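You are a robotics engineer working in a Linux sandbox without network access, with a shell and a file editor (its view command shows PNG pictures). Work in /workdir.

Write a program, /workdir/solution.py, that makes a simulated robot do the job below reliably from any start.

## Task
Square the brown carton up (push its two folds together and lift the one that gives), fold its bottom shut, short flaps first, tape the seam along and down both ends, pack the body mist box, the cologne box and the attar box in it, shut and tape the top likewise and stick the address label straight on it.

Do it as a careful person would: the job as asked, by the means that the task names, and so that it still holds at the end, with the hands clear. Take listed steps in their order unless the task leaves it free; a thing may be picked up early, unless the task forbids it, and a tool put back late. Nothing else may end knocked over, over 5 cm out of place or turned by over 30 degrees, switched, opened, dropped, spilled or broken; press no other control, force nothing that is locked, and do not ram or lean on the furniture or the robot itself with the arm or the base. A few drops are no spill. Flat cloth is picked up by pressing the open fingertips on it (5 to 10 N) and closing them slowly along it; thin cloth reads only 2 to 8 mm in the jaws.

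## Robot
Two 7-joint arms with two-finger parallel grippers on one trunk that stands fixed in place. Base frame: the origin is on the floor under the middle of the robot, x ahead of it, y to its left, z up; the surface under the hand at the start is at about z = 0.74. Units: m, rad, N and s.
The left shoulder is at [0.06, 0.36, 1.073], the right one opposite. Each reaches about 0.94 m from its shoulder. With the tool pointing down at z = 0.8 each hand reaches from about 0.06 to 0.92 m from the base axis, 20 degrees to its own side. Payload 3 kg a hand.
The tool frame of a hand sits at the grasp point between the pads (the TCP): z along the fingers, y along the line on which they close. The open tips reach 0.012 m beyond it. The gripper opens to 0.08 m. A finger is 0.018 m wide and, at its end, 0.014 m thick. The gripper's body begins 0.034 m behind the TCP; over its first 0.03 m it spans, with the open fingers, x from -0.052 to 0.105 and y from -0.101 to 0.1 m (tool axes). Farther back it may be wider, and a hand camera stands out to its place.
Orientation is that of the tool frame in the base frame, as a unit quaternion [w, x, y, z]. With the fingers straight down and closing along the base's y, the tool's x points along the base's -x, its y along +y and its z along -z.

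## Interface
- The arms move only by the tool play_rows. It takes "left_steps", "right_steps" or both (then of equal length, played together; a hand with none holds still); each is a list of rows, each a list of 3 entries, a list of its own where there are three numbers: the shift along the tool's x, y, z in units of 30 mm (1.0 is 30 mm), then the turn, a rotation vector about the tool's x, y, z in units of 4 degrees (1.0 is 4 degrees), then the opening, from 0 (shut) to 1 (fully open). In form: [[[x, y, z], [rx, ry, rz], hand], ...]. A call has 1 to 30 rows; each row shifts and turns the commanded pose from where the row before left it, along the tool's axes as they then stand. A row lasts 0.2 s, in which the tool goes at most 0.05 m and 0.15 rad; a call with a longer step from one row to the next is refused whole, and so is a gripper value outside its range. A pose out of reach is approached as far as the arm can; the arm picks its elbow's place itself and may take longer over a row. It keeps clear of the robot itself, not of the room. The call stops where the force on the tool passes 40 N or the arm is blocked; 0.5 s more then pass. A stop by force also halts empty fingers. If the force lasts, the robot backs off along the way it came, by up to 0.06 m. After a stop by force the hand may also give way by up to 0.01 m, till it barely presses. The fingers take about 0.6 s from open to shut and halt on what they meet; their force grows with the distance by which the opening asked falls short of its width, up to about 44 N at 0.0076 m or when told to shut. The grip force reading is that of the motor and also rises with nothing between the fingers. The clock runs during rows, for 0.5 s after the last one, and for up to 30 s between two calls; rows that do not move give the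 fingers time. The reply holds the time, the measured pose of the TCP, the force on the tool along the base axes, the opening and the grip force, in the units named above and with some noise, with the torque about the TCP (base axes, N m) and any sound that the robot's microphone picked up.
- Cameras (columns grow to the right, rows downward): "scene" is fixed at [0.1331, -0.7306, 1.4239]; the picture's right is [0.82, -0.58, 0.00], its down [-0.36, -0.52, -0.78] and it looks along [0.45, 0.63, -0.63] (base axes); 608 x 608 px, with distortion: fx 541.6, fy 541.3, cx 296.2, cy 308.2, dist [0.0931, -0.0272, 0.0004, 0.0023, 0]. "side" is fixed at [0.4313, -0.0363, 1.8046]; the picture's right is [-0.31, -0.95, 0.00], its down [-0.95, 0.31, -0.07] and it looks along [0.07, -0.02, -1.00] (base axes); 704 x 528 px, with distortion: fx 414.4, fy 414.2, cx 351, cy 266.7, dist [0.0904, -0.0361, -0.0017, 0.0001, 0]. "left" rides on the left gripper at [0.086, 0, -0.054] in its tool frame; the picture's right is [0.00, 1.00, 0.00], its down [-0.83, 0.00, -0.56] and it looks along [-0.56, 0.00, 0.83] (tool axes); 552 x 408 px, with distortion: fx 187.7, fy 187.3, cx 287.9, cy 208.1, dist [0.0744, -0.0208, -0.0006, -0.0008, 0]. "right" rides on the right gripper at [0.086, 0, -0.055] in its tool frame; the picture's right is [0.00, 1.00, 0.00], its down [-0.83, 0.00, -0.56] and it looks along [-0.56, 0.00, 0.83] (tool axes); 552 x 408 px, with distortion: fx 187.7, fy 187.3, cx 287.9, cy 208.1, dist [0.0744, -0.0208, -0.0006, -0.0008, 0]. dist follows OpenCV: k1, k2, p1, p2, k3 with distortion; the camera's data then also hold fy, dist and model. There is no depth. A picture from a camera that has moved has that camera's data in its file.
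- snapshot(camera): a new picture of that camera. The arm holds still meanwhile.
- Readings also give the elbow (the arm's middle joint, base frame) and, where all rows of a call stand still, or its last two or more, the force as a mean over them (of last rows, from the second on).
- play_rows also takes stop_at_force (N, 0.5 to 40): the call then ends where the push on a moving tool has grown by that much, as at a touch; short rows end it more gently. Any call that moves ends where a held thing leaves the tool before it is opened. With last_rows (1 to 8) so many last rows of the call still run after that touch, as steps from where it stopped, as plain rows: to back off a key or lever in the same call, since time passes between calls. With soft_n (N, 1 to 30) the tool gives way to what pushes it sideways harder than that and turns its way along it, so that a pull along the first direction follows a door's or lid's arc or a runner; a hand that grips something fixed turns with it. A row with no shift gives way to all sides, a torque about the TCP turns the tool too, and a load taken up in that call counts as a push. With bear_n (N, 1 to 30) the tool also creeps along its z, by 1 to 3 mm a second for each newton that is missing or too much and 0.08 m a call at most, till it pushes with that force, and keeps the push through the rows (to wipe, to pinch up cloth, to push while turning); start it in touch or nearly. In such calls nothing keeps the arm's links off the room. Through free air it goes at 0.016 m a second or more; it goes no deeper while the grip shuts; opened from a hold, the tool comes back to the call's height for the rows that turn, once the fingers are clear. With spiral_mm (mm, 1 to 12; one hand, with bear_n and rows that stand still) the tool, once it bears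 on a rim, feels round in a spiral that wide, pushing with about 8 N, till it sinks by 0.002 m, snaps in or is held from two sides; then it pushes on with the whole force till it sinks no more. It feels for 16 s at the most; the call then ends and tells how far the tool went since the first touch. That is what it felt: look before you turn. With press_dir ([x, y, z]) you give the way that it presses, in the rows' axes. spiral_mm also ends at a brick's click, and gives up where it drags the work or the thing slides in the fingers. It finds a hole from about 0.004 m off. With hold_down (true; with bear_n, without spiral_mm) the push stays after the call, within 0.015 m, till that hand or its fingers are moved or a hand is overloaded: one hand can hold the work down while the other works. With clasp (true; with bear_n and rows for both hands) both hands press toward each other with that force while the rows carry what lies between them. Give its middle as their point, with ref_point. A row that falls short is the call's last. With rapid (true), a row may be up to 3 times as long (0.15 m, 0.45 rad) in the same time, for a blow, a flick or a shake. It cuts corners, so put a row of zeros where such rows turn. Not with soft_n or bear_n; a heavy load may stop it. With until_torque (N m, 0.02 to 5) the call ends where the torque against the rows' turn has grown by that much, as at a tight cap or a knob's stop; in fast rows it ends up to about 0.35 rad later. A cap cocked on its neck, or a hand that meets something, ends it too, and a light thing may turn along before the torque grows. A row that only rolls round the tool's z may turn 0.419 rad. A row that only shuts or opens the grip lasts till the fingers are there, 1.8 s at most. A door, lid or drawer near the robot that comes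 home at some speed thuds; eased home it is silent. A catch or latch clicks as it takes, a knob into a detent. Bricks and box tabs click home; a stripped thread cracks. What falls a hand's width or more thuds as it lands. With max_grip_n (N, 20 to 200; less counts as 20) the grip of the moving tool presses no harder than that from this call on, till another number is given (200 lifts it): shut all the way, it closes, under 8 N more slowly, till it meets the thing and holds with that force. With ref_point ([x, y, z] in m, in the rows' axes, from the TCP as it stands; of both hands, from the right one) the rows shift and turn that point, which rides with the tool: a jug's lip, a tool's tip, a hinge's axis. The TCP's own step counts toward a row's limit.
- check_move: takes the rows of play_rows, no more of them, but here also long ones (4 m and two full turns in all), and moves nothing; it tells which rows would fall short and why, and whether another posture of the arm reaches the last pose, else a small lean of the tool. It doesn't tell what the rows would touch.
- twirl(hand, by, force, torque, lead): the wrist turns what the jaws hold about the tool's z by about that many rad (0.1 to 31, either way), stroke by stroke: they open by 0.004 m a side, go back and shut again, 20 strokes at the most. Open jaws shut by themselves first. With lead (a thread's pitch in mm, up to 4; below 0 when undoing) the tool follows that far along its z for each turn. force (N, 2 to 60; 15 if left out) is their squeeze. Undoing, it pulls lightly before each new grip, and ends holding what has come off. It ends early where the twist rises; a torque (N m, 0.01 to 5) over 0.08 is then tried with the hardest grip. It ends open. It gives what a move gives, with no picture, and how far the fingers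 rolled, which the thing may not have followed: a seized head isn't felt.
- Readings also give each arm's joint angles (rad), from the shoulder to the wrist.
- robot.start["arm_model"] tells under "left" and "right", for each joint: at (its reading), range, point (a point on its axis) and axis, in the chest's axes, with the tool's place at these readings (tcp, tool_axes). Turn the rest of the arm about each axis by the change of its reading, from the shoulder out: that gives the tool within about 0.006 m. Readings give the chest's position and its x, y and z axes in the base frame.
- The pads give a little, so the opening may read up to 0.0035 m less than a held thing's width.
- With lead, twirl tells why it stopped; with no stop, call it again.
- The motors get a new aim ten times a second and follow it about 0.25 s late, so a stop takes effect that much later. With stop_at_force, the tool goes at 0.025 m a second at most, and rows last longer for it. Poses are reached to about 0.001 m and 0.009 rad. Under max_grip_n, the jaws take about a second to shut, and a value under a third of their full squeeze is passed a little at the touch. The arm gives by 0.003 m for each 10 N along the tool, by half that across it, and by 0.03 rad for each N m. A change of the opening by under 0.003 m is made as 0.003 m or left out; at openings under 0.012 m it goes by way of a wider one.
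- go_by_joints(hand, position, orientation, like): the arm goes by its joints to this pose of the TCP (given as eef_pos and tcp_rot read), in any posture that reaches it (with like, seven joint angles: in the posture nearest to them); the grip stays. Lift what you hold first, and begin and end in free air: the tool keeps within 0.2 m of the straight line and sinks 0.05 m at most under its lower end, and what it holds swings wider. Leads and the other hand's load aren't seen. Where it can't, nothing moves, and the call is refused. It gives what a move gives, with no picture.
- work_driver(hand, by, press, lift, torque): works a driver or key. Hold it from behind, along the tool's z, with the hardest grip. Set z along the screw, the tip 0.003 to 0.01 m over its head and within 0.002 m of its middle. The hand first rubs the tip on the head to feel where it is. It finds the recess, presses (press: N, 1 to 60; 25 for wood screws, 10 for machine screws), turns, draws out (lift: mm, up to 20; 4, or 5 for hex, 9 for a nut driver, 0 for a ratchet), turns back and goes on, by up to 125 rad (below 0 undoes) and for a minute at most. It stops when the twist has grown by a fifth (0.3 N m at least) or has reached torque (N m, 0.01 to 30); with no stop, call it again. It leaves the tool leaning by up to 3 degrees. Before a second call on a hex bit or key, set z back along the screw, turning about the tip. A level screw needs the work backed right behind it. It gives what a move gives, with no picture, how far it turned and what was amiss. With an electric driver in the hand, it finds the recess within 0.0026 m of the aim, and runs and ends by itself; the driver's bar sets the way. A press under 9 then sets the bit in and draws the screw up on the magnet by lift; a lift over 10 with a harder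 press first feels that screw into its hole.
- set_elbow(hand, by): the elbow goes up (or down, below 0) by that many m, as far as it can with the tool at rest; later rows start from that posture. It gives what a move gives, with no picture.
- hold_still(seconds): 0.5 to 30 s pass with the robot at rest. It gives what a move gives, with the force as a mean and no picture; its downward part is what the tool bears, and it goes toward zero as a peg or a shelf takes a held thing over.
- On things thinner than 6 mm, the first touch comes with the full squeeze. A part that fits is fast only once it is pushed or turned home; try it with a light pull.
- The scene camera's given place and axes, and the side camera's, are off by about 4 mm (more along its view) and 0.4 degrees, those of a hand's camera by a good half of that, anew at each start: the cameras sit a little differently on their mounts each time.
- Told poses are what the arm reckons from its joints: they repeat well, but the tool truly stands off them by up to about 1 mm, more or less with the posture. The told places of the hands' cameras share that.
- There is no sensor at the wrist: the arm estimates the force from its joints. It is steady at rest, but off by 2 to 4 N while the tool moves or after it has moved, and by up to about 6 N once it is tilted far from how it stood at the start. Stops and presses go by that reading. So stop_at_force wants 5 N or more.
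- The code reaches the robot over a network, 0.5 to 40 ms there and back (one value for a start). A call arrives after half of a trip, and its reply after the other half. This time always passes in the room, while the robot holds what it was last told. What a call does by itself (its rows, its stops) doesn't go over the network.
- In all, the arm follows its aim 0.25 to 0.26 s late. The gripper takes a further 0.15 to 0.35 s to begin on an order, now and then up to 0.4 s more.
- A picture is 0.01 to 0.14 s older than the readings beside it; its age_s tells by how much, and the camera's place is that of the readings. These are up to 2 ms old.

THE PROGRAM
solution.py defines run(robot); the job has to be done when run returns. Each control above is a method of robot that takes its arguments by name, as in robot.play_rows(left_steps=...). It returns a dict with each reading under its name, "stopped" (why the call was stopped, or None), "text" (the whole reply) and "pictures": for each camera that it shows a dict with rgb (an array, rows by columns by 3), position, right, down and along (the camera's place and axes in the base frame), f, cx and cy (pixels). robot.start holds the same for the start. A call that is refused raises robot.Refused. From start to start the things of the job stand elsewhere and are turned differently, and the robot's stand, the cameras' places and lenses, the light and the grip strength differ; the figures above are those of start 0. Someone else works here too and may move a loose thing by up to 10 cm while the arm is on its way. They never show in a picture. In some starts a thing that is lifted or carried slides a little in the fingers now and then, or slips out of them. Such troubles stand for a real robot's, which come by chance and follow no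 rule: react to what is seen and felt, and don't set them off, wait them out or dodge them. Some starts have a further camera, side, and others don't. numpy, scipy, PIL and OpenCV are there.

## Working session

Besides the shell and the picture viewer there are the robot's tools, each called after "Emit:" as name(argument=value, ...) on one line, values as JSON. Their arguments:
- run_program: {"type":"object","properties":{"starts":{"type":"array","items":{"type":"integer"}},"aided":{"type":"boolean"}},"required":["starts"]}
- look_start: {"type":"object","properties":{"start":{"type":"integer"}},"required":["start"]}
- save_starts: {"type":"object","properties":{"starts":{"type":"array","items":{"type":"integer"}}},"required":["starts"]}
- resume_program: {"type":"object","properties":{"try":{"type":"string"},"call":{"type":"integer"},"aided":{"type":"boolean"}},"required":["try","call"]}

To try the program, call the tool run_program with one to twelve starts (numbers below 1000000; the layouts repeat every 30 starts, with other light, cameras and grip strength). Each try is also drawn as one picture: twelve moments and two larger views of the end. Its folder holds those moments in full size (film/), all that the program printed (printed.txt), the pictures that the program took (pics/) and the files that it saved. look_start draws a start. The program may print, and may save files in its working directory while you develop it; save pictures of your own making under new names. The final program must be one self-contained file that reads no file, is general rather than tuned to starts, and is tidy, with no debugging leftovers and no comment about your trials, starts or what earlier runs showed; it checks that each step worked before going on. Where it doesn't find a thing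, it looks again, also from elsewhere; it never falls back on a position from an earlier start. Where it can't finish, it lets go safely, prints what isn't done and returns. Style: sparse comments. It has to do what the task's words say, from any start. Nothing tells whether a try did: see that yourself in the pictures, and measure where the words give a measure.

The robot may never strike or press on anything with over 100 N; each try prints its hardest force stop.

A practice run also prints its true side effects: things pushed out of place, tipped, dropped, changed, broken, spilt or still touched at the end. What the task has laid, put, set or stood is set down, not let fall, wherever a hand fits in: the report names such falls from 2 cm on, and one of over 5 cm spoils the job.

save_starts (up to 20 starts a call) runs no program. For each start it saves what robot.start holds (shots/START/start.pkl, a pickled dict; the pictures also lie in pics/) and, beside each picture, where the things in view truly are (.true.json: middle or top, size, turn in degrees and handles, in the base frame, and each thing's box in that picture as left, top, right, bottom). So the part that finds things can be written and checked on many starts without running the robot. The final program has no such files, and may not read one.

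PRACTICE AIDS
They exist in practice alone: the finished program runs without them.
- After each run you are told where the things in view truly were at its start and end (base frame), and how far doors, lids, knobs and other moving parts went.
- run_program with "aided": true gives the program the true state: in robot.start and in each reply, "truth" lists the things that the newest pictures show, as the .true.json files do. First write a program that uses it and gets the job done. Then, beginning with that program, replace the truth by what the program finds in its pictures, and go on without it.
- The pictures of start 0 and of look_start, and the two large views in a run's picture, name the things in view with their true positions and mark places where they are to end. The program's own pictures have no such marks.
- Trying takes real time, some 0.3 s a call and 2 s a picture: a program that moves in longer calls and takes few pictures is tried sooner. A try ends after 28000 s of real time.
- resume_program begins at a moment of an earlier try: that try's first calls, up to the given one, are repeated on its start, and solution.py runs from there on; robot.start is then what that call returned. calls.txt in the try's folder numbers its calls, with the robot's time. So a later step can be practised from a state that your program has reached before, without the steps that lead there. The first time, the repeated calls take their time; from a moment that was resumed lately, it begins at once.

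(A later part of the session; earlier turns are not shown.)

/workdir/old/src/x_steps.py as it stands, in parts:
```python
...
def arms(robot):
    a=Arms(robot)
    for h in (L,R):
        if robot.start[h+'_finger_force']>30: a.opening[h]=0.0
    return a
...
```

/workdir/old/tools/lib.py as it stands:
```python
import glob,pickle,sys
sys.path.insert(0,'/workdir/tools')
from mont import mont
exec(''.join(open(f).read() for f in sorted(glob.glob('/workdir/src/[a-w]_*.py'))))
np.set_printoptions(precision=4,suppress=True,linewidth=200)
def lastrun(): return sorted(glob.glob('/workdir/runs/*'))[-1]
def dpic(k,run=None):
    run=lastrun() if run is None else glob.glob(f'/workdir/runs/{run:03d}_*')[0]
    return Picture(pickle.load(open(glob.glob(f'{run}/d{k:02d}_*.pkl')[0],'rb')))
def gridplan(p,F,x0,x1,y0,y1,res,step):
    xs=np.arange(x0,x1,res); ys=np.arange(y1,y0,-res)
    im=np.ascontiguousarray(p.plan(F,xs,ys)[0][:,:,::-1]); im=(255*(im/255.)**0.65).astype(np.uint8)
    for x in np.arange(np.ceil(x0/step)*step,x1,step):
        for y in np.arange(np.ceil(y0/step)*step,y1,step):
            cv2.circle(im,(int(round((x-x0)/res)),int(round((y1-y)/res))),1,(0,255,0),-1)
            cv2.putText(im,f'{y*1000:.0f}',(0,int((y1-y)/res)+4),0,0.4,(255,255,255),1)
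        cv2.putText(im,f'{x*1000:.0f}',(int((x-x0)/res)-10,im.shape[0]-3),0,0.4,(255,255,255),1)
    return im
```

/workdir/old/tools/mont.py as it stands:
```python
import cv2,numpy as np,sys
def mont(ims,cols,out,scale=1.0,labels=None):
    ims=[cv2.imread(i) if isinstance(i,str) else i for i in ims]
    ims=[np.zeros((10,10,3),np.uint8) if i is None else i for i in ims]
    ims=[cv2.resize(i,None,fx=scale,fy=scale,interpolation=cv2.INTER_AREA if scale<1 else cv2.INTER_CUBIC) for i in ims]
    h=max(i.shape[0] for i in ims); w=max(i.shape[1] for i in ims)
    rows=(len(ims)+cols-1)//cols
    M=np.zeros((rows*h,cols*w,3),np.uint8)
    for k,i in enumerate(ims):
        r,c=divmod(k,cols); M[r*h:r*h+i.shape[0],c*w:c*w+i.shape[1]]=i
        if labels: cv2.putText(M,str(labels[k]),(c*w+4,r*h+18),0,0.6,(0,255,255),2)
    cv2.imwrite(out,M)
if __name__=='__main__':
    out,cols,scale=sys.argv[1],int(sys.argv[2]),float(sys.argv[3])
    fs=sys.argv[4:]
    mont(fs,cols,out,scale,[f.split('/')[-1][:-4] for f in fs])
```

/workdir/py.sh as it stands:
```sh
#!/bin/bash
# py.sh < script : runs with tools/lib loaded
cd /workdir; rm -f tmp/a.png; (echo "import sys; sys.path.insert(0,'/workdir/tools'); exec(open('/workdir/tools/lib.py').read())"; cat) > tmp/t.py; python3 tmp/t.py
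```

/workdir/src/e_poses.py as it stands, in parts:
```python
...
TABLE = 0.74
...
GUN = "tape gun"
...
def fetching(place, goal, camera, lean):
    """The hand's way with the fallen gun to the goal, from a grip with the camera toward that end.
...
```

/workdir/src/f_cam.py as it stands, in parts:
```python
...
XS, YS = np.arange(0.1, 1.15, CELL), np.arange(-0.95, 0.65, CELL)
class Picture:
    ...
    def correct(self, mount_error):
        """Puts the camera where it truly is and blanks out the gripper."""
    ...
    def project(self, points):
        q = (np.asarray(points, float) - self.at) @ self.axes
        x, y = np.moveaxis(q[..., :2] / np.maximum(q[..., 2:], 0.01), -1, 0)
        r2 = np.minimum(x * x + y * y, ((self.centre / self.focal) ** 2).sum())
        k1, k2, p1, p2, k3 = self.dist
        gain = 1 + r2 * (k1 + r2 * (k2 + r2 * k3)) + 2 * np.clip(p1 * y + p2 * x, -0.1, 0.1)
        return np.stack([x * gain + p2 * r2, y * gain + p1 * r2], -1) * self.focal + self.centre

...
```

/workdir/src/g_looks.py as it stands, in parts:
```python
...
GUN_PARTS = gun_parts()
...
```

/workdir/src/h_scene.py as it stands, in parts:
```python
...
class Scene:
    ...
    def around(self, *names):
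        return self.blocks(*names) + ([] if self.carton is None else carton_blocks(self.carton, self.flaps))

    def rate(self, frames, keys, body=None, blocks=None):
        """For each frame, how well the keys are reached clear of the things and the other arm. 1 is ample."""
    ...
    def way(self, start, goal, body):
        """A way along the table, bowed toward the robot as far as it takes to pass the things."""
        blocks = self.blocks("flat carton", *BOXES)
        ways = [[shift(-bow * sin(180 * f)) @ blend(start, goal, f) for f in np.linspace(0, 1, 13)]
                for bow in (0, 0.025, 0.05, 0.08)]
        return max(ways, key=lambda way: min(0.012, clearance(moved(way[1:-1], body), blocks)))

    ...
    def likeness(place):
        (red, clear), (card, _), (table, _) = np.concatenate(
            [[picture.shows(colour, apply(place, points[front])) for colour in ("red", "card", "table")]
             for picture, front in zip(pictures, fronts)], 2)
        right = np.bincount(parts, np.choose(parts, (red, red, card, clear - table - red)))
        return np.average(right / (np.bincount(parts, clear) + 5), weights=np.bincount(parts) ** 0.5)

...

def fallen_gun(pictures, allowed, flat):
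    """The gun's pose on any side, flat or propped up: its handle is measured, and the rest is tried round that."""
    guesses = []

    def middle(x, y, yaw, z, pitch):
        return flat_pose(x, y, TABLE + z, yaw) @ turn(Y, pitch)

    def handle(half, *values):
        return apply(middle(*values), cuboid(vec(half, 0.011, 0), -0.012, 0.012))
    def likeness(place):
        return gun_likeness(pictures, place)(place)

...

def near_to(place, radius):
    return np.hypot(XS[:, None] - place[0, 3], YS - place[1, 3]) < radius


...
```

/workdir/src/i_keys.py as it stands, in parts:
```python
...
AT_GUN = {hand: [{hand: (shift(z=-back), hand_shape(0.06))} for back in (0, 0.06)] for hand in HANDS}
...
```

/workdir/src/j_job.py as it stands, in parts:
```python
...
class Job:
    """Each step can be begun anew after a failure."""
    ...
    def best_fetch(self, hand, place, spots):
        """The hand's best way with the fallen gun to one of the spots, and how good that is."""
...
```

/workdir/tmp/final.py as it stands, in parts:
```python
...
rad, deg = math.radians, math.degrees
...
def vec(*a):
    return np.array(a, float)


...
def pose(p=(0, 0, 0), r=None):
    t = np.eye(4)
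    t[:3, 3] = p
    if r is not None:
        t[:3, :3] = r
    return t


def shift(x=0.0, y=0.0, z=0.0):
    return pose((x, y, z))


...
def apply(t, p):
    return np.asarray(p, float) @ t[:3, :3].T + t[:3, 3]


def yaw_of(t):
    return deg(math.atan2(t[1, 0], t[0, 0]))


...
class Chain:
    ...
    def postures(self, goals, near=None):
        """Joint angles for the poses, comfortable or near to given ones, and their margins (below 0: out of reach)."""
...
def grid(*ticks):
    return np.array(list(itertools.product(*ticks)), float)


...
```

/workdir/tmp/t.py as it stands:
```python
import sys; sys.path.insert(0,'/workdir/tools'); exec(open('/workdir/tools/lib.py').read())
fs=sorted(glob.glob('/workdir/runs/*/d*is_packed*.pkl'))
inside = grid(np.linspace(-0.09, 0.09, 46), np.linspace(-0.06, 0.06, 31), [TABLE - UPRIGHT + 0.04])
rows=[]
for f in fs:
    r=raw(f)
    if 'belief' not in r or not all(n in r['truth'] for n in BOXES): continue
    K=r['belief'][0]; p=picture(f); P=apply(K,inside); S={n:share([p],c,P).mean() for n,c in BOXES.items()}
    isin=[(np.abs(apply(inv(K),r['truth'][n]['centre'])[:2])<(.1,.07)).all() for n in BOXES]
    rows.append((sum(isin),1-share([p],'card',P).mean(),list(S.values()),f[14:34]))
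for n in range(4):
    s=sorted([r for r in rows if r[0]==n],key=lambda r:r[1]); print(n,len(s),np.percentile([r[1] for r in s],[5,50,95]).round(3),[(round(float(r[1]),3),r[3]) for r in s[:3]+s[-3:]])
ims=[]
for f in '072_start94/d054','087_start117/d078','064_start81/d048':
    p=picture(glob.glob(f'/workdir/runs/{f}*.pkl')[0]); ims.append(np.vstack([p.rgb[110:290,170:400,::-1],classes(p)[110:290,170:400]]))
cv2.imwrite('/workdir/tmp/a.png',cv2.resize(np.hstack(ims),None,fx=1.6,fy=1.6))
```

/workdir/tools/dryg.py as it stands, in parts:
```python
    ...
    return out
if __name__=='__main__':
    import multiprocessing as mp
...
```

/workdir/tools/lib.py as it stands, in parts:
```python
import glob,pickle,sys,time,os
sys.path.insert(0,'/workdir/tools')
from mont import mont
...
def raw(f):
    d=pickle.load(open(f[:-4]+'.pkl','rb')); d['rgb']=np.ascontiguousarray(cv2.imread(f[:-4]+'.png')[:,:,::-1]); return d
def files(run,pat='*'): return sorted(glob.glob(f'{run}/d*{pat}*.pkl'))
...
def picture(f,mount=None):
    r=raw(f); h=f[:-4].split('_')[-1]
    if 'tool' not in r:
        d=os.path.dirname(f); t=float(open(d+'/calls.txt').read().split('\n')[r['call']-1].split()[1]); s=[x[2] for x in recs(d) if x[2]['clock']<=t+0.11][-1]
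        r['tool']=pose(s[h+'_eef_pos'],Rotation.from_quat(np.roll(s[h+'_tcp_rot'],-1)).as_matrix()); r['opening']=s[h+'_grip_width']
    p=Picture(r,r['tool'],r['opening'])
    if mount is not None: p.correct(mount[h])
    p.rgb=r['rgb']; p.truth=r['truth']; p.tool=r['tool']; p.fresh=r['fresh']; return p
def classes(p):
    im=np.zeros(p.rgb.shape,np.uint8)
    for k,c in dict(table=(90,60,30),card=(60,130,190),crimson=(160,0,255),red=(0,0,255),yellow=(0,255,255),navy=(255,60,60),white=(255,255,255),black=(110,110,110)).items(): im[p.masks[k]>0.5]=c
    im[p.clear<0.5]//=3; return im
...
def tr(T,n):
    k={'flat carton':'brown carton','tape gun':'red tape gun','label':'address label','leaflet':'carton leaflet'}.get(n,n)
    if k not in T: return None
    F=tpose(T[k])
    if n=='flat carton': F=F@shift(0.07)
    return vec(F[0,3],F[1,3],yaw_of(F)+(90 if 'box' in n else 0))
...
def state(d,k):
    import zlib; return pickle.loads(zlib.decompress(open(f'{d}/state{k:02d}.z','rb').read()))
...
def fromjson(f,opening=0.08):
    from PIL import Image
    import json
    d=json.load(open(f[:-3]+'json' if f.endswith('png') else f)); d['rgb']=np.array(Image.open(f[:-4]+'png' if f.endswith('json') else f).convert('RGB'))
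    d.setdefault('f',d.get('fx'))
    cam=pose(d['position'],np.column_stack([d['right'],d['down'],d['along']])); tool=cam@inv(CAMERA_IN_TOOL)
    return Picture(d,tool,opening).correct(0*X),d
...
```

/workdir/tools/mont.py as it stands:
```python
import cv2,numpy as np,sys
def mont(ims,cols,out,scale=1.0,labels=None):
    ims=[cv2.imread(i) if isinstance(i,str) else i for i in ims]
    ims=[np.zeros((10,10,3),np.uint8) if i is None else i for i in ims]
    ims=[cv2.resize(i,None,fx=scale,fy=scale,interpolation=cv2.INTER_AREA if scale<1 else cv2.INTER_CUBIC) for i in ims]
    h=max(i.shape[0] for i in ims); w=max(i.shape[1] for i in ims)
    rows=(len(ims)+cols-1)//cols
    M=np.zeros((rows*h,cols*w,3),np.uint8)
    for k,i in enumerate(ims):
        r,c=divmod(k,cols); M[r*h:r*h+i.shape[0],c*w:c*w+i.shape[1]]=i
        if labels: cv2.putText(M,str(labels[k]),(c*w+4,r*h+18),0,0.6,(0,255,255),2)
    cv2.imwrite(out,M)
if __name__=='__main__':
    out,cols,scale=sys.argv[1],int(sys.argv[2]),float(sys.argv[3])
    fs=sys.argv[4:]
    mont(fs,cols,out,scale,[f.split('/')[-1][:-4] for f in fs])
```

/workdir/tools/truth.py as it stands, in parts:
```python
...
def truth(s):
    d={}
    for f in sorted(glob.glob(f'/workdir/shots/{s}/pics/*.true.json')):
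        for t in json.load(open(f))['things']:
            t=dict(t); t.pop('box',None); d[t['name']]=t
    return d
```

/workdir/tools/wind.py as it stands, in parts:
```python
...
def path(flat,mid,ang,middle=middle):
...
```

Emit:
resume_program(try="086_start157", call=449, aided=true)

```text
start 157: the program ran to its end; ended at 4442 s after 1561 calls; force stops 1, the hardest at 40 N; side effects: body mist box was let fall 2 cm into its place; picture: runs/088_start157/film.png
truly, at the start (base frame, m): body mist box middle [0.273, -0.051, 0.758], turned -86.0 degrees; brown carton inside top [0.331, -0.25, 0.813], turned -66.0 degrees; cologne box middle [0.4, 0.021, 0.758], turned -27.0 degrees; attar box middle [0.437, 0.181, 0.758], turned -83.0 degrees; address label middle [0.6, -0.041, 0.815], turned -88.0 degrees; brown carton back top flap middle [0.507, -0.324, 0.751], turned to 0.0 degrees (shut 90.0, open 0.0); brown carton right top flap middle [0.516, -0.353, 0.744], turned to -0.0 degrees (shut 90.0, open 0.0); label feeder middle [0.643, -0.039, 0.777], turned -88.0 degrees; brown carton back wall middle [0.429, -0.359, 0.751], turned to 178.0 degrees (shut 90.0, open 0.0); brown carton right wall middle [0.441, -0.387, 0.744], turned to 2.0 degrees (shut 90.0, open 0.0); carton leaflet middle [0.845, -0.322, 0.873], turned -94.0 degrees; brown carton front top flap middle [0.45, -0.196, 0.742], turned to 0.0 degrees (shut 90.0, open 0.0); brown carton left top flap middle [0.435, -0.17, 0.748], turned to 0.0 degrees (shut 90.0, open 0.0); brown carton back bottom flap middle [0.35, -0.394, 0.751], turned to 0.0 degrees (shut 90.0, open 0.0); brown carton right bottom flap middle [0.366, -0.42, 0.744], turned to -0.0 degrees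 (shut 90.0, open 0.0); brown carton left wall middle [0.359, -0.204, 0.748], turned to 2.0 degrees (shut 90.0, open 0.0)
truly, at the end (base frame, m): brown carton middle [0.471, 0.071, 0.792], turned -173.0 degrees; body mist box middle [0.408, 0.145, 0.765], turned -175.0 degrees; brown carton inside top [0.463, 0.142, 0.748], turned -173.0 degrees; cologne box middle [0.517, 0.154, 0.765], turned 12.0 degrees; attar box middle [0.461, 0.153, 0.761], turned -173.0 degrees; address label middle [0.6, -0.041, 0.815], turned -88.0 degrees; brown carton back top flap middle [0.458, 0.185, 0.865], turned to 52.9 degrees (shut 90.0, open 0.0); brown carton left top flap middle [0.528, 0.15, 0.841], turned to 87.0 degrees (shut 90.0, open 0.0); brown carton back wall middle [0.454, 0.213, 0.792], turned to 90.1 degrees (shut 90.0, open 0.0); brown carton front top flap middle [0.468, 0.099, 0.865], turned to 52.9 degrees (shut 90.0, open 0.0); brown carton right top flap middle [0.397, 0.134, 0.841], turned to 87.0 degrees (shut 90.0, open 0.0); brown carton left wall middle [0.564, 0.154, 0.792], turned to 89.9 degrees (shut 90.0, open 0.0); brown carton right wall middle [0.362, 0.13, 0.792], turned to 89.9 degrees (shut 90.0, open 0.0); brown carton back bottom flap middle [0.458, 0.178, 0.742], turned to 90.0 degrees (shut 90.0, open 0.0); brown carton left bottom flap middle [0.528, 0.15, 0.745], turned to 89.7 degrees (shut 90.0, open 0.0); brown carton front bottom flap middle [0.467, 0.106, 0.742], turned to 90.0 degrees (shut 90.0, open 0.0)
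truly, parts that move: brown carton back top flap turns from 90 (shut) to 0 (open) degrees: 0 at the start, -79.1 to 90.3 on the way, 52.9 at the end; brown carton right top flap turns from 90 (shut) to 0 (open) degrees: -0 at the start, -98.5 to 140.6 on the way, 87 at the end; brown carton back wall turns from 90 (shut) to 0 (open) degrees: 178 at the start, 45 to 178 on the way, 90.1 at the end; brown carton right wall turns from 90 (shut) to 0 (open) degrees: 2 at the start, 2 to 135 on the way, 89.9 at the end; brown carton front top flap turns from 90 (shut) to 0 (open) degrees: 0 at the start, -78.3 to 90.3 on the way, 52.9 at the end; brown carton left top flap turns from 90 (shut) to 0 (open) degrees: 0 at the start, -96.4 to 140.7 on the way, 87 at the end; brown carton back bottom flap turns from 90 (shut) to 0 (open) degrees: 0 at the start, -1.5 to 90.4 on the way, 90 at the end; brown carton right bottom flap turns from 90 (shut) to 0 (open) degrees: -0 at the start, -0 to 154.8 on the way, 89.7 at the end
Stopped at 10 shutting and taping the top Failed('the fallen tape gun could not be brought back')
```

```bash
cd /workdir && grep -E "^!|@see tape|draw_out|move_gun|grasp|gun=" runs/088_start157/log.txt | cut -c1-190 | head -44; ls runs/088_start157/d0[01]*.png | head -20 | tr '\n' ' '; python3 tools/mont.py /workdir/tmp/a.png 2 1.1 $(ls runs/088_start157/d0*left.png | sed -n '3,4p;8p') $(ls runs/088_start157/d*scene.png | head -1)
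```

```text
@see tape gun s0.46 s0.55 0.67 s0.76 0.64 s0.49 0.62 s0.51 0.49 s0.62 0.62 s0.63 0.66 (0.971,0.227,-96) err 424,865,69.5
#552 draw_out.fetch_gun t=862.3 L[0.814,0.2282,1.0497] F[0,1,1] w0.015 | perfum=[970,554,795]y-88t0 gun=[974,230,767]y-96t174
#553 draw_out.fetch_gun t=864.6 L[0.8144,0.2284,0.8388] F[1,0,2] w0.015 | gun=[973,230,767]y-96t176
#554 draw_out.fetch_gun t=869.6 L[0.9146,0.2016,0.8197] F[0,0,1] w0.015 | perfum=[970,632,802]y-92t0 gun=[974,230,767]y-96t174
#555 draw_out.fetch_gun t=870.7 L[0.9145,0.2015,0.8196] F[0,0,1] w0.015 
#556 draw_out.fetch_gun t=872.2 L[0.9143,0.2013,0.8127] F[1,0,2] w0.015 | gun=[973,230,767]y-96t176
#557 draw_out.fetch_gun t=873.5 L[0.9143,0.2014,0.8096] F[0,1,2] w0.015 
#558 draw_out.fetch_gun t=874.9 L[0.9142,0.2015,0.8064] F[0,-1,4] w0.0154 | gun=[974,229,769]y-97t180
#559 draw_out.fetch_gun t=876.0 L[0.9143,0.2014,0.8056] F[-2,0,7] w0.0154 
#560 draw_out.fetch_gun t=877.1 L[0.914,0.202,0.8032] F[-3,0,7] w0.0154 | gun=[974,230,770]y-96t175
#561 draw_out.fetch_gun t=878.2 L[0.9139,0.202,0.8028] F[-2,0,7] w0.015 
#562 draw_out.fetch_gun t=879.3 L[0.914,0.202,0.8029] F[-6,0,13] w0.015 
#563 draw_out.fetch_gun t=882.5 L[0.8185,0.2283,0.8028] F[5,-1,14] w0.015 | perfum=[970,554,795]y-88t0 gun=[879,256,771]y-97t174
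#564 fetch_gun.find_lost t=884.6 L[0.8156,0.2278,1.0496] F[0,1,2] w0.015 | gun=[882,257,767]y-96t175
@see tape gun s0.45 s0.54 0.59 s0.76 0.66 s0.49 0.65 s0.44 0.65 s0.65 0.38 s0.62 0.37 (0.886,0.258,-95) err 4,0,0.6
#580 draw_out.fetch_gun t=925.6 L[0.7449,0.1516,1.0499] F[0,0,0] w0.015 
#581 draw_out.fetch_gun t=928.2 L[0.7447,0.1521,0.8347] F[0,0,1] w0.015 
#582 draw_out.fetch_gun t=933.2 L[0.8345,0.2042,0.8138] F[0,1,0] w0.015 
#583 draw_out.fetch_gun t=934.4 L[0.8345,0.204,0.8139] F[0,1,0] w0.015 
#584 draw_out.fetch_gun t=935.9 L[0.8345,0.2038,0.8075] F[0,1,0] w0.015 | gun=[881,257,769]y-96t179
#585 draw_out.fetch_gun t=937.2 L[0.8346,0.2031,0.8067] F[-3,0,5] w0.015 
#586 draw_out.fetch_gun t=938.3 L[0.8351,0.2029,0.8065] F[-4,0,9] w0.015 
#587 draw_out.fetch_gun t=939.4 L[0.8351,0.2029,0.8065] F[-3,0,10] w0.015 
#588 draw_out.fetch_gun t=942.6 L[0.7477,0.1523,0.8039] F[2,1,9] w0.015 | gun=[800,207,773]y-98t174
#589 fetch_gun.find_lost t=944.7 L[0.7459,0.1527,1.0502] F[0,0,0] w0.015 | gun=[803,210,767]y-98t176
@see tape gun s0.41 s0.60 0.69 s0.76 0.68 s0.51 0.67 s0.38 0.43 s0.36 0.25 s0.52 0.73 (0.785,0.214,-97) err -18,4,0.9
#606 draw_out.fetch_gun t=990.5 L[0.7598,0.0801,1.0504] F[-1,-1,-1] w0.0147 
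#607 draw_out.fetch_gun t=993.0 L[0.7731,0.0734,0.8313] F[0,-1,0] w0.0147 
#608 draw_out.fetch_gun t=997.9 L[0.7999,0.1724,0.8138] F[-2,-2,3] w0.0147 | gun=[808,222,768]y-99t177
#609 draw_out.fetch_gun t=999.1 L[0.7999,0.1724,0.8138] F[-2,-2,3] w0.0147 
#610 draw_out.fetch_gun t=1000.6 L[0.8005,0.1723,0.8125] F[-3,0,13] w0.0154 | gun=[809,223,769]y-99t180
#611 draw_out.fetch_gun t=1003.7 L[0.7753,0.0741,0.8122] F[0,1,15] w0.015 | gun=[785,125,770]y-99t179
#612 fetch_gun.find_lost t=1006.0 L[0.7604,0.0812,1.051] F[0,0,0] w0.0147 | gun=[786,128,767]y-99t176
@see tape gun s0.40 s0.64 0.67 s0.73 0.64 s0.50 0.64 s0.37 0.12 s0.35 0.27 s0.59 0.65 (0.789,0.129,-98) err 3,1,1.2
#628 draw_out.fetch_gun t=1049.4 L[0.7349,0.2363,1.0508] F[0,0,2] w0.0147 
#629 draw_out.fetch_gun t=1051.9 L[0.7349,0.2357,0.8347] F[1,0,2] w0.0147 
#630 draw_out.fetch_gun t=1057.0 L[0.7616,0.1361,0.8147] F[0,0,1] w0.0147 
#631 draw_out.fetch_gun t=1058.9 L[0.7615,0.1353,0.8149] F[0,0,2] w0.0147 
#632 draw_out.fetch_gun t=1060.4 L[0.7616,0.1353,0.8105] F[-1,0,8] w0.0147 
#633 draw_out.fetch_gun t=1061.5 L[0.7614,0.1354,0.8104] F[-2,0,9] w0.0143 
#634 draw_out.fetch_gun t=1062.6 L[0.7613,0.1355,0.8102] F[-3,0,13] w0.0143 
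#635 draw_out.fetch_gun t=1065.8 L[0.7369,0.2328,0.8095] F[2,-3,13] w0.0147 | gun=[764,224,768]y-99t174
#636 fetch_gun.find_lost t=1067.9 L[0.7347,0.2349,1.0502] F[0,0,2] w0.0147 | gun=[769,224,767]y-97t175
#641 look_from.survey t=1075.6 L[0.6209,0.3499,1.1193] F[0,0,-1] w0.0801 R[0.6196,-0.5452,1.1186] F[0,-1,-2] w0.0794 | gun=[771,225,767]y-98t175
runs/088_start157/d001_look_from.measure_carton_left.png runs/088_start157/d002_look_from.measure_carton_right.png runs/088_start157/d003_look_from.survey_left.png runs/088_start157/d004_look_from.survey_right.png runs/088_start157/d005_look_from.survey_left.png runs/088_start157/d006_look_from.survey_right.png runs/088_start157/d007_look_from.survey_left.png runs/088_start157/d008_look_from.survey_right.png runs/088_start157/d009_look_from.survey_left.png runs/088_start157/d010_look_from.survey_right.png runs/088_start157/d011_look_from.survey_left.png runs/088_start157/d012_look_from.survey_right.png runs/088_start157/d013_look_from.survey_left.png runs/088_start157/d014_look_from.survey_right.png runs/088_start157/d015_look_from.survey_left.png runs/088_start157/d016_look_from.survey_right.png runs/088_start157/d017_look_from.survey_left.png runs/088_start157/d018_look_from.survey_right.png runs/088_start157/d019_look_from.survey_left.png 
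```

```bash
cd /workdir && grep -E "^!" runs/088_start157/log.txt | cut -c1-200 | head -5; ./py.sh <<'E'
st=state('/workdir/runs/087_start157',10)
class Rb: start=st['start']; Refused=Exception
job=Job(Rb); job.__dict__.update(st['job']); job.scene.__dict__.update(st['scene']); sc=job.scene
for k in 27,35,43:
    r=raw(glob.glob(f'/workdir/runs/088_start157/d0{k}*.pkl')[0]); sc.carton,sc.skew,sc.flaps,sc.places=r['belief']; place=sc.places[GUN]; print(place[:3,3],yaw_of(place),place[2,2],sc.flaps)
    spots = [shift(*spot - place[:2, 3]) @ place for spot in grid(sc.near + vec(0.12, 0.22), (-0.28, -0.2))]
    w,m=job.best_fetch(L,place,spots); print(m,sc.rate(w,AT_GUN[L],blocks=sc.around(GUN)),w[-1][:3,3])
    for cam in -X,X:
        for lean in 0,22:
            g=fetching(place,place,cam,lean)[0]; print(cam[0],lean,sc.rate([g],AT_GUN[L],blocks=sc.around(GUN)),job.arms.chains[L].postures(g))
E
```

```text
!#686 grasp.move_gun t=1181.8 L[0.7768,0.1743,0.8037] F[-2,0,2] w0.0703 stopped in row 3 (left hand): the force on the tool changed by as much as was asked; the commanded pose now lies on the row's li
!#708 grasp.move_gun t=1232.6 L[0.7804,0.1726,0.8021] F[-1,-1,0] w0.07 stopped in row 3 (left hand): the force on the tool changed by as much as was asked; the commanded pose now lies on the row's lin
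!#753 grasp.move_gun t=1337.2 L[0.8024,0.1681,0.8045] F[-2,0,3] w0.0703 stopped in row 3 (left hand): the force on the tool changed by as much as was asked; the commanded pose now lies on the row's li
!#774 grasp.move_gun t=1388.2 L[0.8041,0.1628,0.8058] F[-2,-1,2] w0.07 stopped in row 3 (left hand): the force on the tool changed by as much as was asked; the commanded pose now lies on the row's lin
!#795 grasp.move_gun t=1437.9 L[0.8098,0.161,0.8065] F[-2,-1,2] w0.07 stopped in row 3 (left hand): the force on the tool changed by as much as was asked; the commanded pose now lies on the row's line
[0.7854 0.2144 0.7796] -97.12786670444586 -0.5373525223651192 [88.8759 90.0283 48.5889 50.3718]
-1.0 [-1.     -1.      0.5263  1.    ] [ 0.3847 -0.2452  0.773 ]
-1.0 0 [-1.] (array([[ 0.0407,  1.1479,  0.1041,  1.5848, -0.0948, -0.576 , -1.4856]]), array([-0.5174]))
-1.0 22 [-1.] (array([[ 0.0637,  0.9669,  0.1036,  1.479 , -2.2157,  0.4552,  0.7349]]), array([0.6052]))
1.0 0 [-1.] (array([[ 0.0407,  1.1479,  0.1041,  1.5848, -0.0948, -0.576 ,  1.656 ]]), array([-0.5174]))
1.0 22 [-1.] (array([[-0.6735,  1.5065,  0.8941,  1.5674, -0.7289, -0.2705,  1.2934]]), array([-0.1205]))
[0.7886 0.1292 0.7925] -97.79523849228401 -0.9932096277773172 [88.8759 90.0283 48.5889 50.3718]
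-0.14785256711437905 [-0.1479  1.      0.9279  0.8072] [ 0.3438 -0.2372  0.7679]
-1.0 0 [-0.6695] (array([[ 0.2116,  1.3405,  0.0965,  0.6727, -0.0894,  1.2475, -1.434 ]]), array([-0.1292]))
-1.0 22 [-1.] (array([[ 0.339 ,  1.4509,  0.0027,  0.4616, -0.3614,  1.432 , -1.3027]]), array([-0.4283]))
1.0 0 [-0.6695] (array([[ 0.2116,  1.3405,  0.0965,  0.6727, -0.0894,  1.2475,  1.7076]]), array([-0.1292]))
1.0 22 [-0.1479] (array([[0.0963, 1.298 , 0.1597, 0.7713, 0.2462, 1.1958, 1.5013]]), array([-0.029]))
[0.7575 0.2258 0.7748] -95.92105931340852 -0.3430631608528073 [88.8759 90.0283 48.5889 50.3718]
-0.6967447991972664 [ 1.      1.     -0.6323 -0.6967] [0.7855 0.3573 0.8075]
-1.0 0 [1.] (array([[-0.0091,  1.0272,  0.0234,  1.2564, -0.0264,  0.8585, -1.7027]]), array([0.4564]))
-1.0 22 [1.] (array([[-0.0091,  1.0272,  0.0234,  1.2564, -0.0264,  0.8585, -1.7027]]), array([0.4564]))
1.0 0 [1.] (array([[-0.0091,  1.0272,  0.0234,  1.2564, -0.0264,  0.8585,  1.4389]]), array([0.4564]))
1.0 22 [1.] (array([[-0.0091,  1.0272,  0.0234,  1.2564, -0.0264,  0.8585,  1.4389]]), array([0.4564]))
```

```bash
cd /workdir && python3 tools/mont.py /workdir/tmp/a.png 4 0.62 $(ls runs/088_start157/d0{19,20,21,22,23,24,25,26}*.png); grep -E "@see tape|grasp|gun=" runs/088_start157/log.txt | cut -c1-170 | sed -n '19,34p'
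```

```text
@see tape gun s0.40 s0.64 0.67 s0.73 0.64 s0.50 0.64 s0.37 0.12 s0.35 0.27 s0.59 0.65 (0.789,0.129,-98) err 3,1,1.2
#635 draw_out.fetch_gun t=1065.8 L[0.7369,0.2328,0.8095] F[2,-3,13] w0.0147 | gun=[764,224,768]y-99t174
#636 fetch_gun.find_lost t=1067.9 L[0.7347,0.2349,1.0502] F[0,0,2] w0.0147 | gun=[769,224,767]y-97t175
#641 look_from.survey t=1075.6 L[0.6209,0.3499,1.1193] F[0,0,-1] w0.0801 R[0.6196,-0.5452,1.1186] F[0,-1,-2] w0.0794 | gun=[771,225,767]y-98t175
@see tape gun s0.41 s0.63 0.68 s0.78 0.68 s0.53 0.67 s0.40 0.67 s0.34 0.25 s0.57 0.59 (0.757,0.226,-96) err -15,1,2.1
#652 draw_out.fetch_gun t=1107.4 L[0.7253,0.0952,1.0509] F[-1,0,0] w0.015 | gun=[782,227,767]y-99t176
#653 draw_out.fetch_gun t=1110.5 L[0.7246,0.0939,0.8581] F[0,0,-1] w0.015 | gun=[785,227,767]y-99t175
#657 draw_out.fetch_gun t=1119.4 L[0.7772,0.1842,0.8282] F[0,-1,0] w0.015 | gun=[788,228,767]y-100t174
#658 draw_out.fetch_gun t=1120.7 L[0.7772,0.1841,0.8247] F[-1,-1,0] w0.015 | gun=[786,228,767]y-100t176
#659 draw_out.fetch_gun t=1122.0 L[0.7771,0.1842,0.8205] F[-1,-1,-1] w0.015 | gun=[789,228,768]y-100t174
#660 draw_out.fetch_gun t=1123.4 L[0.7772,0.1841,0.8174] F[0,-1,-1] w0.015 | gun=[787,229,767]y-100t176
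#661 draw_out.fetch_gun t=1124.7 L[0.777,0.1838,0.8147] F[-1,-1,3] w0.0154 | gun=[789,228,767]y-100t175
#662 draw_out.fetch_gun t=1125.8 L[0.7759,0.1834,0.8135] F[-2,0,4] w0.0154 | gun=[790,228,768]y-100t178
#663 draw_out.fetch_gun t=1126.9 L[0.777,0.1831,0.8123] F[-2,0,7] w0.0154 | gun=[792,228,769]y-100t180
#666 draw_out.fetch_gun t=1132.3 L[0.7286,0.0957,0.8124] F[1,3,15] w0.015 | gun=[748,142,771]y-105t178
#667 fetch_gun.find_lost t=1134.4 L[0.7258,0.0951,1.0504] F[0,0,-1] w0.015 | gun=[748,142,767]y-106t176
```

View /workdir/tmp/a.png

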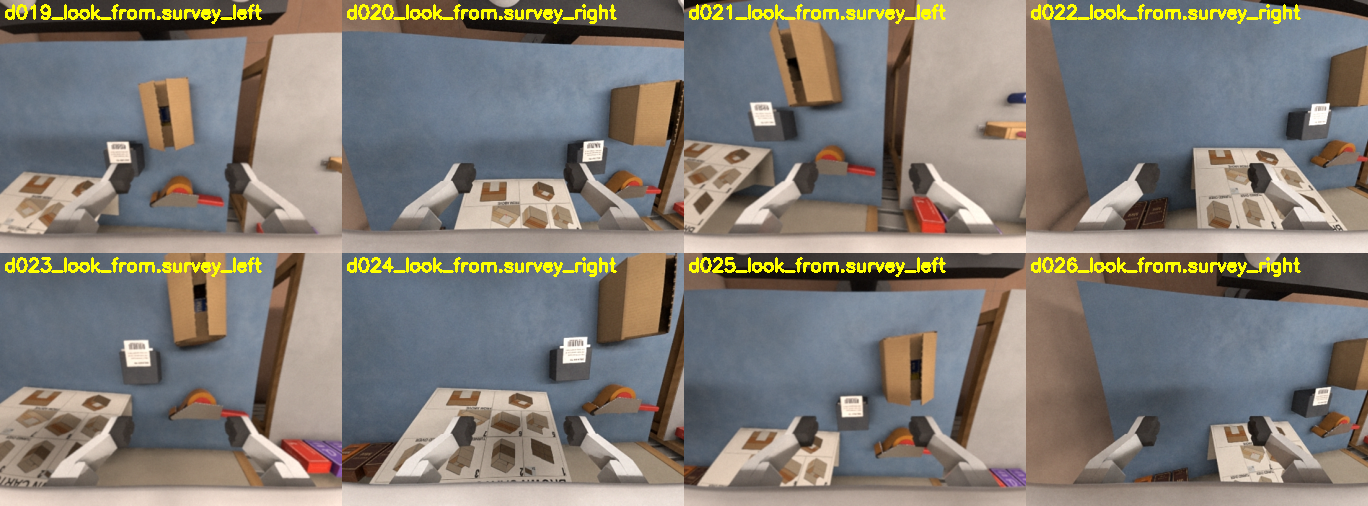

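```bash
cd /workdir && cat > tools/gunev.py <<'E'
import sys; sys.path.insert(0,'/workdir/tools'); exec(open('/workdir/tools/lib.py').read())
import inspect,re
src=open('/workdir/src/h_scene.py').read(); s=src[src.index('def fallen_gun'):src.index('def near_to')]
s=s[:s.rindex('    return max(')]+'    return finds, flat is not None and likeness(flat)\n'; exec(s)
def groups():
    for d in sorted(glob.glob('/workdir/runs/0[6-9]*')):
        fs=files(d,'survey'); n=0; i=0
        while i+8<=len(fs):
            g=fs[i:i+8]; ks=[int(os.path.basename(f)[1:4]) for f in g]
            r=pickle.load(open(g[-1],'rb')); r0=pickle.load(open(g[0],'rb'))
            if ks[-1]-ks[0]==7 and 'left' in g[0] and abs(r0['position'][0]-.42)<.01 and 'belief' in r and 'red tape gun' in r['truth']:
                i+=8; n+=1
                if n<=12: yield g
            else: i+=1
def one(g):
    P=[picture(f).correct(0*X) for f in g]; t=P[-1].truth['red tape gun']; allowed=near_to(pose(t['centre']),0.3)
    finds,_=fallen_gun(P,allowed,None)
    return g[0][14:32],t,finds
if __name__=='__main__':
    import multiprocessing as mp
    G=list(groups()); print(len(G))
    with mp.Pool(2) as p: res=p.map(one,G,1)
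    pickle.dump(res,open('/workdir/tmp/gunev.pkl','wb'))
    pts=np.vstack(GUN_PARTS)
    for n,t,finds in res:
        if t.get('tilt',0)>10 or finds and max(finds,key=lambda f:f[1])[0][2,2]<.95: print(n,t.get('tilt'),*[f"{deg(math.acos(p[2,2])):.0f}:{q:.2f}/z{(apply(p,pts)[:,2].min()-TABLE)*1000:.0f}" for p,q in sorted(finds,key=lambda f:-f[1])])
E
time OMP_NUM_THREADS=1 timeout 570 python3 tools/gunev.py | head -60
```

```text
113
060_start27/d007_s 90 92:0.63/z5 91:0.63/z5 95:0.62/z5 96:0.62/z4
060_start27/d025_s 88 90:0.72/z-93 85:0.71/z-97 87:0.68/z11 90:0.68/z12
060_start27/d047_s 90 93:0.66/z0 130:0.50/z1 50:0.48/z-28 84:0.42/z-43
060_start27/d060_s 90 95:0.70/z-1 95:0.70/z-3 101:0.69/z-3 111:0.67/z-5
061_start27/d011_s 90 94:0.58/z1 120:0.50/z4 98:0.48/z-29 70:0.35/z-32
061_start27/d020_s 90 97:0.57/z-2 99:0.50/z-28 121:0.48/z-11 50:0.36/z-20
062_start27/d007_s 90 93:0.68/z3 90:0.68/z8 93:0.67/z4 93:0.66/z4
062_start27/d033_s 90 117:0.47/z3 128:0.47/z1 65:0.44/z-11 95:0.41/z-32
066_start40/d071_s 176 179:0.67/z6 176:0.67/z3 177:0.66/z5 168:0.63/z-1
072_start97/d103_l 176 176:0.72/z5 172:0.71/z-2 176:0.71/z1 166:0.68/z-5
074_start106/d014_ 176 176:0.76/z2 141:0.50/z-27 122:0.50/z-8 102:0.46/z-42
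074_start106/d023_ 90 107:0.50/z-3 113:0.48/z-3 142:0.46/z46 104:0.45/z86
074_start106/d032_ 90 101:0.52/z-2 107:0.50/z-5 143:0.46/z46 141:0.45/z47
074_start106/d041_ 90 105:0.50/z0 110:0.50/z-5 135:0.45/z37 141:0.43/z55
074_start106/d050_ 90 108:0.49/z0 113:0.48/z-3 150:0.46/z51 107:0.42/z87
074_start106/d059_ 90 123:0.50/z82 108:0.49/z0 110:0.49/z-7 147:0.46/z46
074_start106/d071_ 90 113:0.52/z86 105:0.51/z-4 111:0.48/z3 144:0.44/z41
074_start106/d080_ 90 119:0.54/z83 108:0.51/z-4 153:0.50/z65 110:0.50/z0
074_start106/d089_ 90 101:0.52/z-5 107:0.50/z-1 150:0.47/z56 141:0.45/z43
075_start106/d003_ 90 93:0.73/z-2 90:0.72/z1 87:0.72/z-2 93:0.71/z-2
075_start106/d012_ 90 90:0.72/z1 87:0.71/z-0 90:0.71/z1 87:0.70/z-5
075_start106/d021_ 90 96:0.72/z-6 93:0.72/z-0 93:0.72/z-2 140:0.51/z41
075_start106/d030_ 90 90:0.73/z-0 87:0.72/z-1 93:0.70/z-2 87:0.70/z-1
075_start106/d039_ 90 93:0.72/z-3 93:0.72/z-4 93:0.72/z-2 91:0.71/z0
075_start106/d048_ 90 87:0.74/z-1 90:0.73/z-1 90:0.73/z-1 90:0.71/z-1
076_start106/d006_ 174 174:0.77/z-3 156:0.64/z-29 143:0.53/z-26 168:0.51/z-6
076_start106/d019_ 176 172:0.73/z-2 176:0.72/z-2 167:0.68/z-5 164:0.67/z-5
076_start106/d037_ 90 92:0.79/z-9 92:0.79/z-7 94:0.78/z-7 92:0.78/z-10
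076_start106/d059_ 176 178:0.78/z3 162:0.74/z-15 100:0.50/z-43 77:0.31/z-21
076_start91/d006_l 174 173:0.77/z8 25:0.53/z-7 158:0.50/z-47 93:0.38/z-33
076_start91/d024_l 176 177:0.72/z3 179:0.71/z3 168:0.70/z-7 168:0.69/z-9
076_start91/d042_l 176 174:0.75/z-4 168:0.72/z-1 157:0.70/z-7 132:0.38/z-39
077_start110/d034_ 175 177:0.61/z-1 162:0.60/z-19 145:0.59/z-5 52:0.43/z-18
077_start117/d034_ 176 174:0.78/z2 174:0.77/z-0 167:0.77/z-3 177:0.77/z4
077_start117/d043_ 176 168:0.78/z-3 180:0.77/z4 174:0.77/z0 174:0.77/z2
077_start117/d076_ 176 174:0.78/z-1 174:0.77/z2 177:0.77/z2 165:0.76/z-6
077_start117/d159_ 176 177:0.74/z3 177:0.74/z2 168:0.71/z-4 156:0.63/z-19
077_start117/d192_ 176 177:0.71/z4 180:0.71/z6 168:0.67/z-3 126:0.53/z-40
077_start117/d209_ 177 178:0.70/z4 177:0.70/z5 121:0.49/z-44 121:0.48/z-48
077_start117/d218_ 177 180:0.69/z7 178:0.69/z5 127:0.51/z-44 130:0.50/z-45
077_start117/d227_ 177 179:0.69/z6 177:0.69/z3 179:0.69/z6 127:0.50/z-48
077_start118/d051_ 45
077_start118/d060_ 175 177:0.75/z4 177:0.74/z4 175:0.72/z3 116:0.61/z-10
077_start118/d069_ 176 173:0.75/z4 162:0.74/z-1 146:0.72/z-10 175:0.72/z-1
077_start118/d078_ 174 170:0.74/z-0 167:0.74/z-2 158:0.73/z-4 110:0.64/z-7
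077_start118/d087_ 175 175:0.74/z6 161:0.73/z-2 165:0.72/z-0 132:0.68/z-10
077_start118/d096_ 174 170:0.74/z2 178:0.74/z5 162:0.73/z-2 173:0.73/z1
077_start118/d108_ 176 169:0.75/z3 167:0.74/z3 174:0.74/z6 101:0.60/z-9
078_start105/d010_ 178 177:0.75/z-8 156:0.54/z-39 170:0.52/z-21 117:0.50/z-51
078_start91/d018_l 173 168:0.77/z-7 174:0.77/z2 127:0.57/z-47 38:0.45/z-80
079_start110/d073_ 40
079_start110/d082_ 0 114:0.61/z-95 155:0.56/z-77 91:0.45/z-30 41:0.42/z-65
079_start110/d091_ 0 125:0.62/z-94 125:0.61/z-90 108:0.59/z-123 116:0.59/z-114
079_start110/d100_ 0 125:0.62/z-97 93:0.46/z-8 144:0.44/z-37 21:0.43/z-55
079_start110/d148_ 0 127:0.60/z-93 100:0.59/z-116 21:0.47/z-54 88:0.46/z-18
088_start157/d011_ 176 131:0.59/z-75 136:0.58/z-78 81:0.51/z-78 5:0.42/z-18
088_start157/d019_ 176 136:0.56/z-47 113:0.54/z-62 171:0.53/z-7 133:0.52/z-23
088_start157/d027_ 176 177:0.73/z-4 170:0.71/z-11 81:0.43/z-22 78:0.40/z-25
088_start157/d035_ 175 119:0.52/z-30 167:0.51/z-13 48:0.50/z-37 90:0.43/z-2
real	8m14.073s
user	15m16.428s
sys	0m13.349s
```

```bash
cd /workdir && cat > tmp/g88.py <<'E'
import sys; sys.path.insert(0,'/workdir/tools'); exec(open('/workdir/tools/gunev.py').read().split("if __name__")[0])
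def two(g):
    P=[picture(f).correct(0*X) for f in g]; t=P[-1].truth['red tape gun']; allowed=near_to(pose(t['centre']),0.3)&(YS<0.35)
    finds,_=fallen_gun(P,allowed,None); pts=np.vstack(GUN_PARTS)
    return g[0][14:32],t.get('tilt'),*[f"{deg(math.acos(p[2,2])):.0f}:{q:.2f}/z{(apply(p,pts)[:,2].min()-TABLE)*1000:.0f}" for p,q in sorted(finds,key=lambda f:-f[1])]
import multiprocessing as mp
with mp.Pool(2) as p:
    for r in p.map(two,[g for g in groups() if re.search(sys.argv[1],g[0])],1): print(*r)
E
OMP_NUM_THREADS=1 python3 tmp/g88.py 088_; ./py.sh <<'E'
ims=[]
for k in 35,37,39,40:
    p=picture(glob.glob(f'/workdir/runs/088_start157/d0{k}*.pkl')[0]); u,v=np.int32(p.project(p.truth['red tape gun']['centre'])); u=min(u,480); ims.append(np.vstack([p.rgb[v-40:v+40,u-70:u+70,::-1],classes(p)[v-40:v+40,u-70:u+70]]))
cv2.imwrite('/workdir/tmp/a.png',cv2.resize(np.hstack(ims),None,fx=2.2,fy=2.2))
E
```

```text
088_start157/d003_ 0
088_start157/d011_ 176 172:0.78/z-7 103:0.55/z-34 51:0.48/z-37 45:0.44/z-33
088_start157/d019_ 176 176:0.77/z-5 99:0.48/z-28 87:0.45/z-22 75:0.41/z-24
088_start157/d027_ 176 177:0.73/z-4 170:0.71/z-11 81:0.43/z-22 78:0.40/z-25
088_start157/d035_ 175 101:0.52/z-35 104:0.51/z-35 89:0.48/z-30 86:0.46/z-22
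088_start157/d043_ 176 177:0.74/z-1 176:0.73/z-3 175:0.73/z-6 166:0.70/z-9
088_start157/d051_ 176 176:0.74/z-3 173:0.74/z-7 177:0.73/z-1 120:0.52/z-49
088_start157/d059_ 175 171:0.72/z-10 171:0.71/z-9 154:0.63/z-19 14:0.29/z-42
088_start157/d067_ 176 176:0.75/z-2 176:0.74/z-4 155:0.66/z-15 149:0.63/z-27
088_start157/d075_ 176 176:0.74/z-3 173:0.73/z-5 161:0.67/z-14 123:0.55/z-46
088_start157/d083_ 176 176:0.74/z-2 174:0.73/z-3 167:0.69/z-11 149:0.63/z-36
088_start157/d091_ 176 176:0.74/z-3 171:0.73/z-11 156:0.65/z-29 138:0.59/z-47
```

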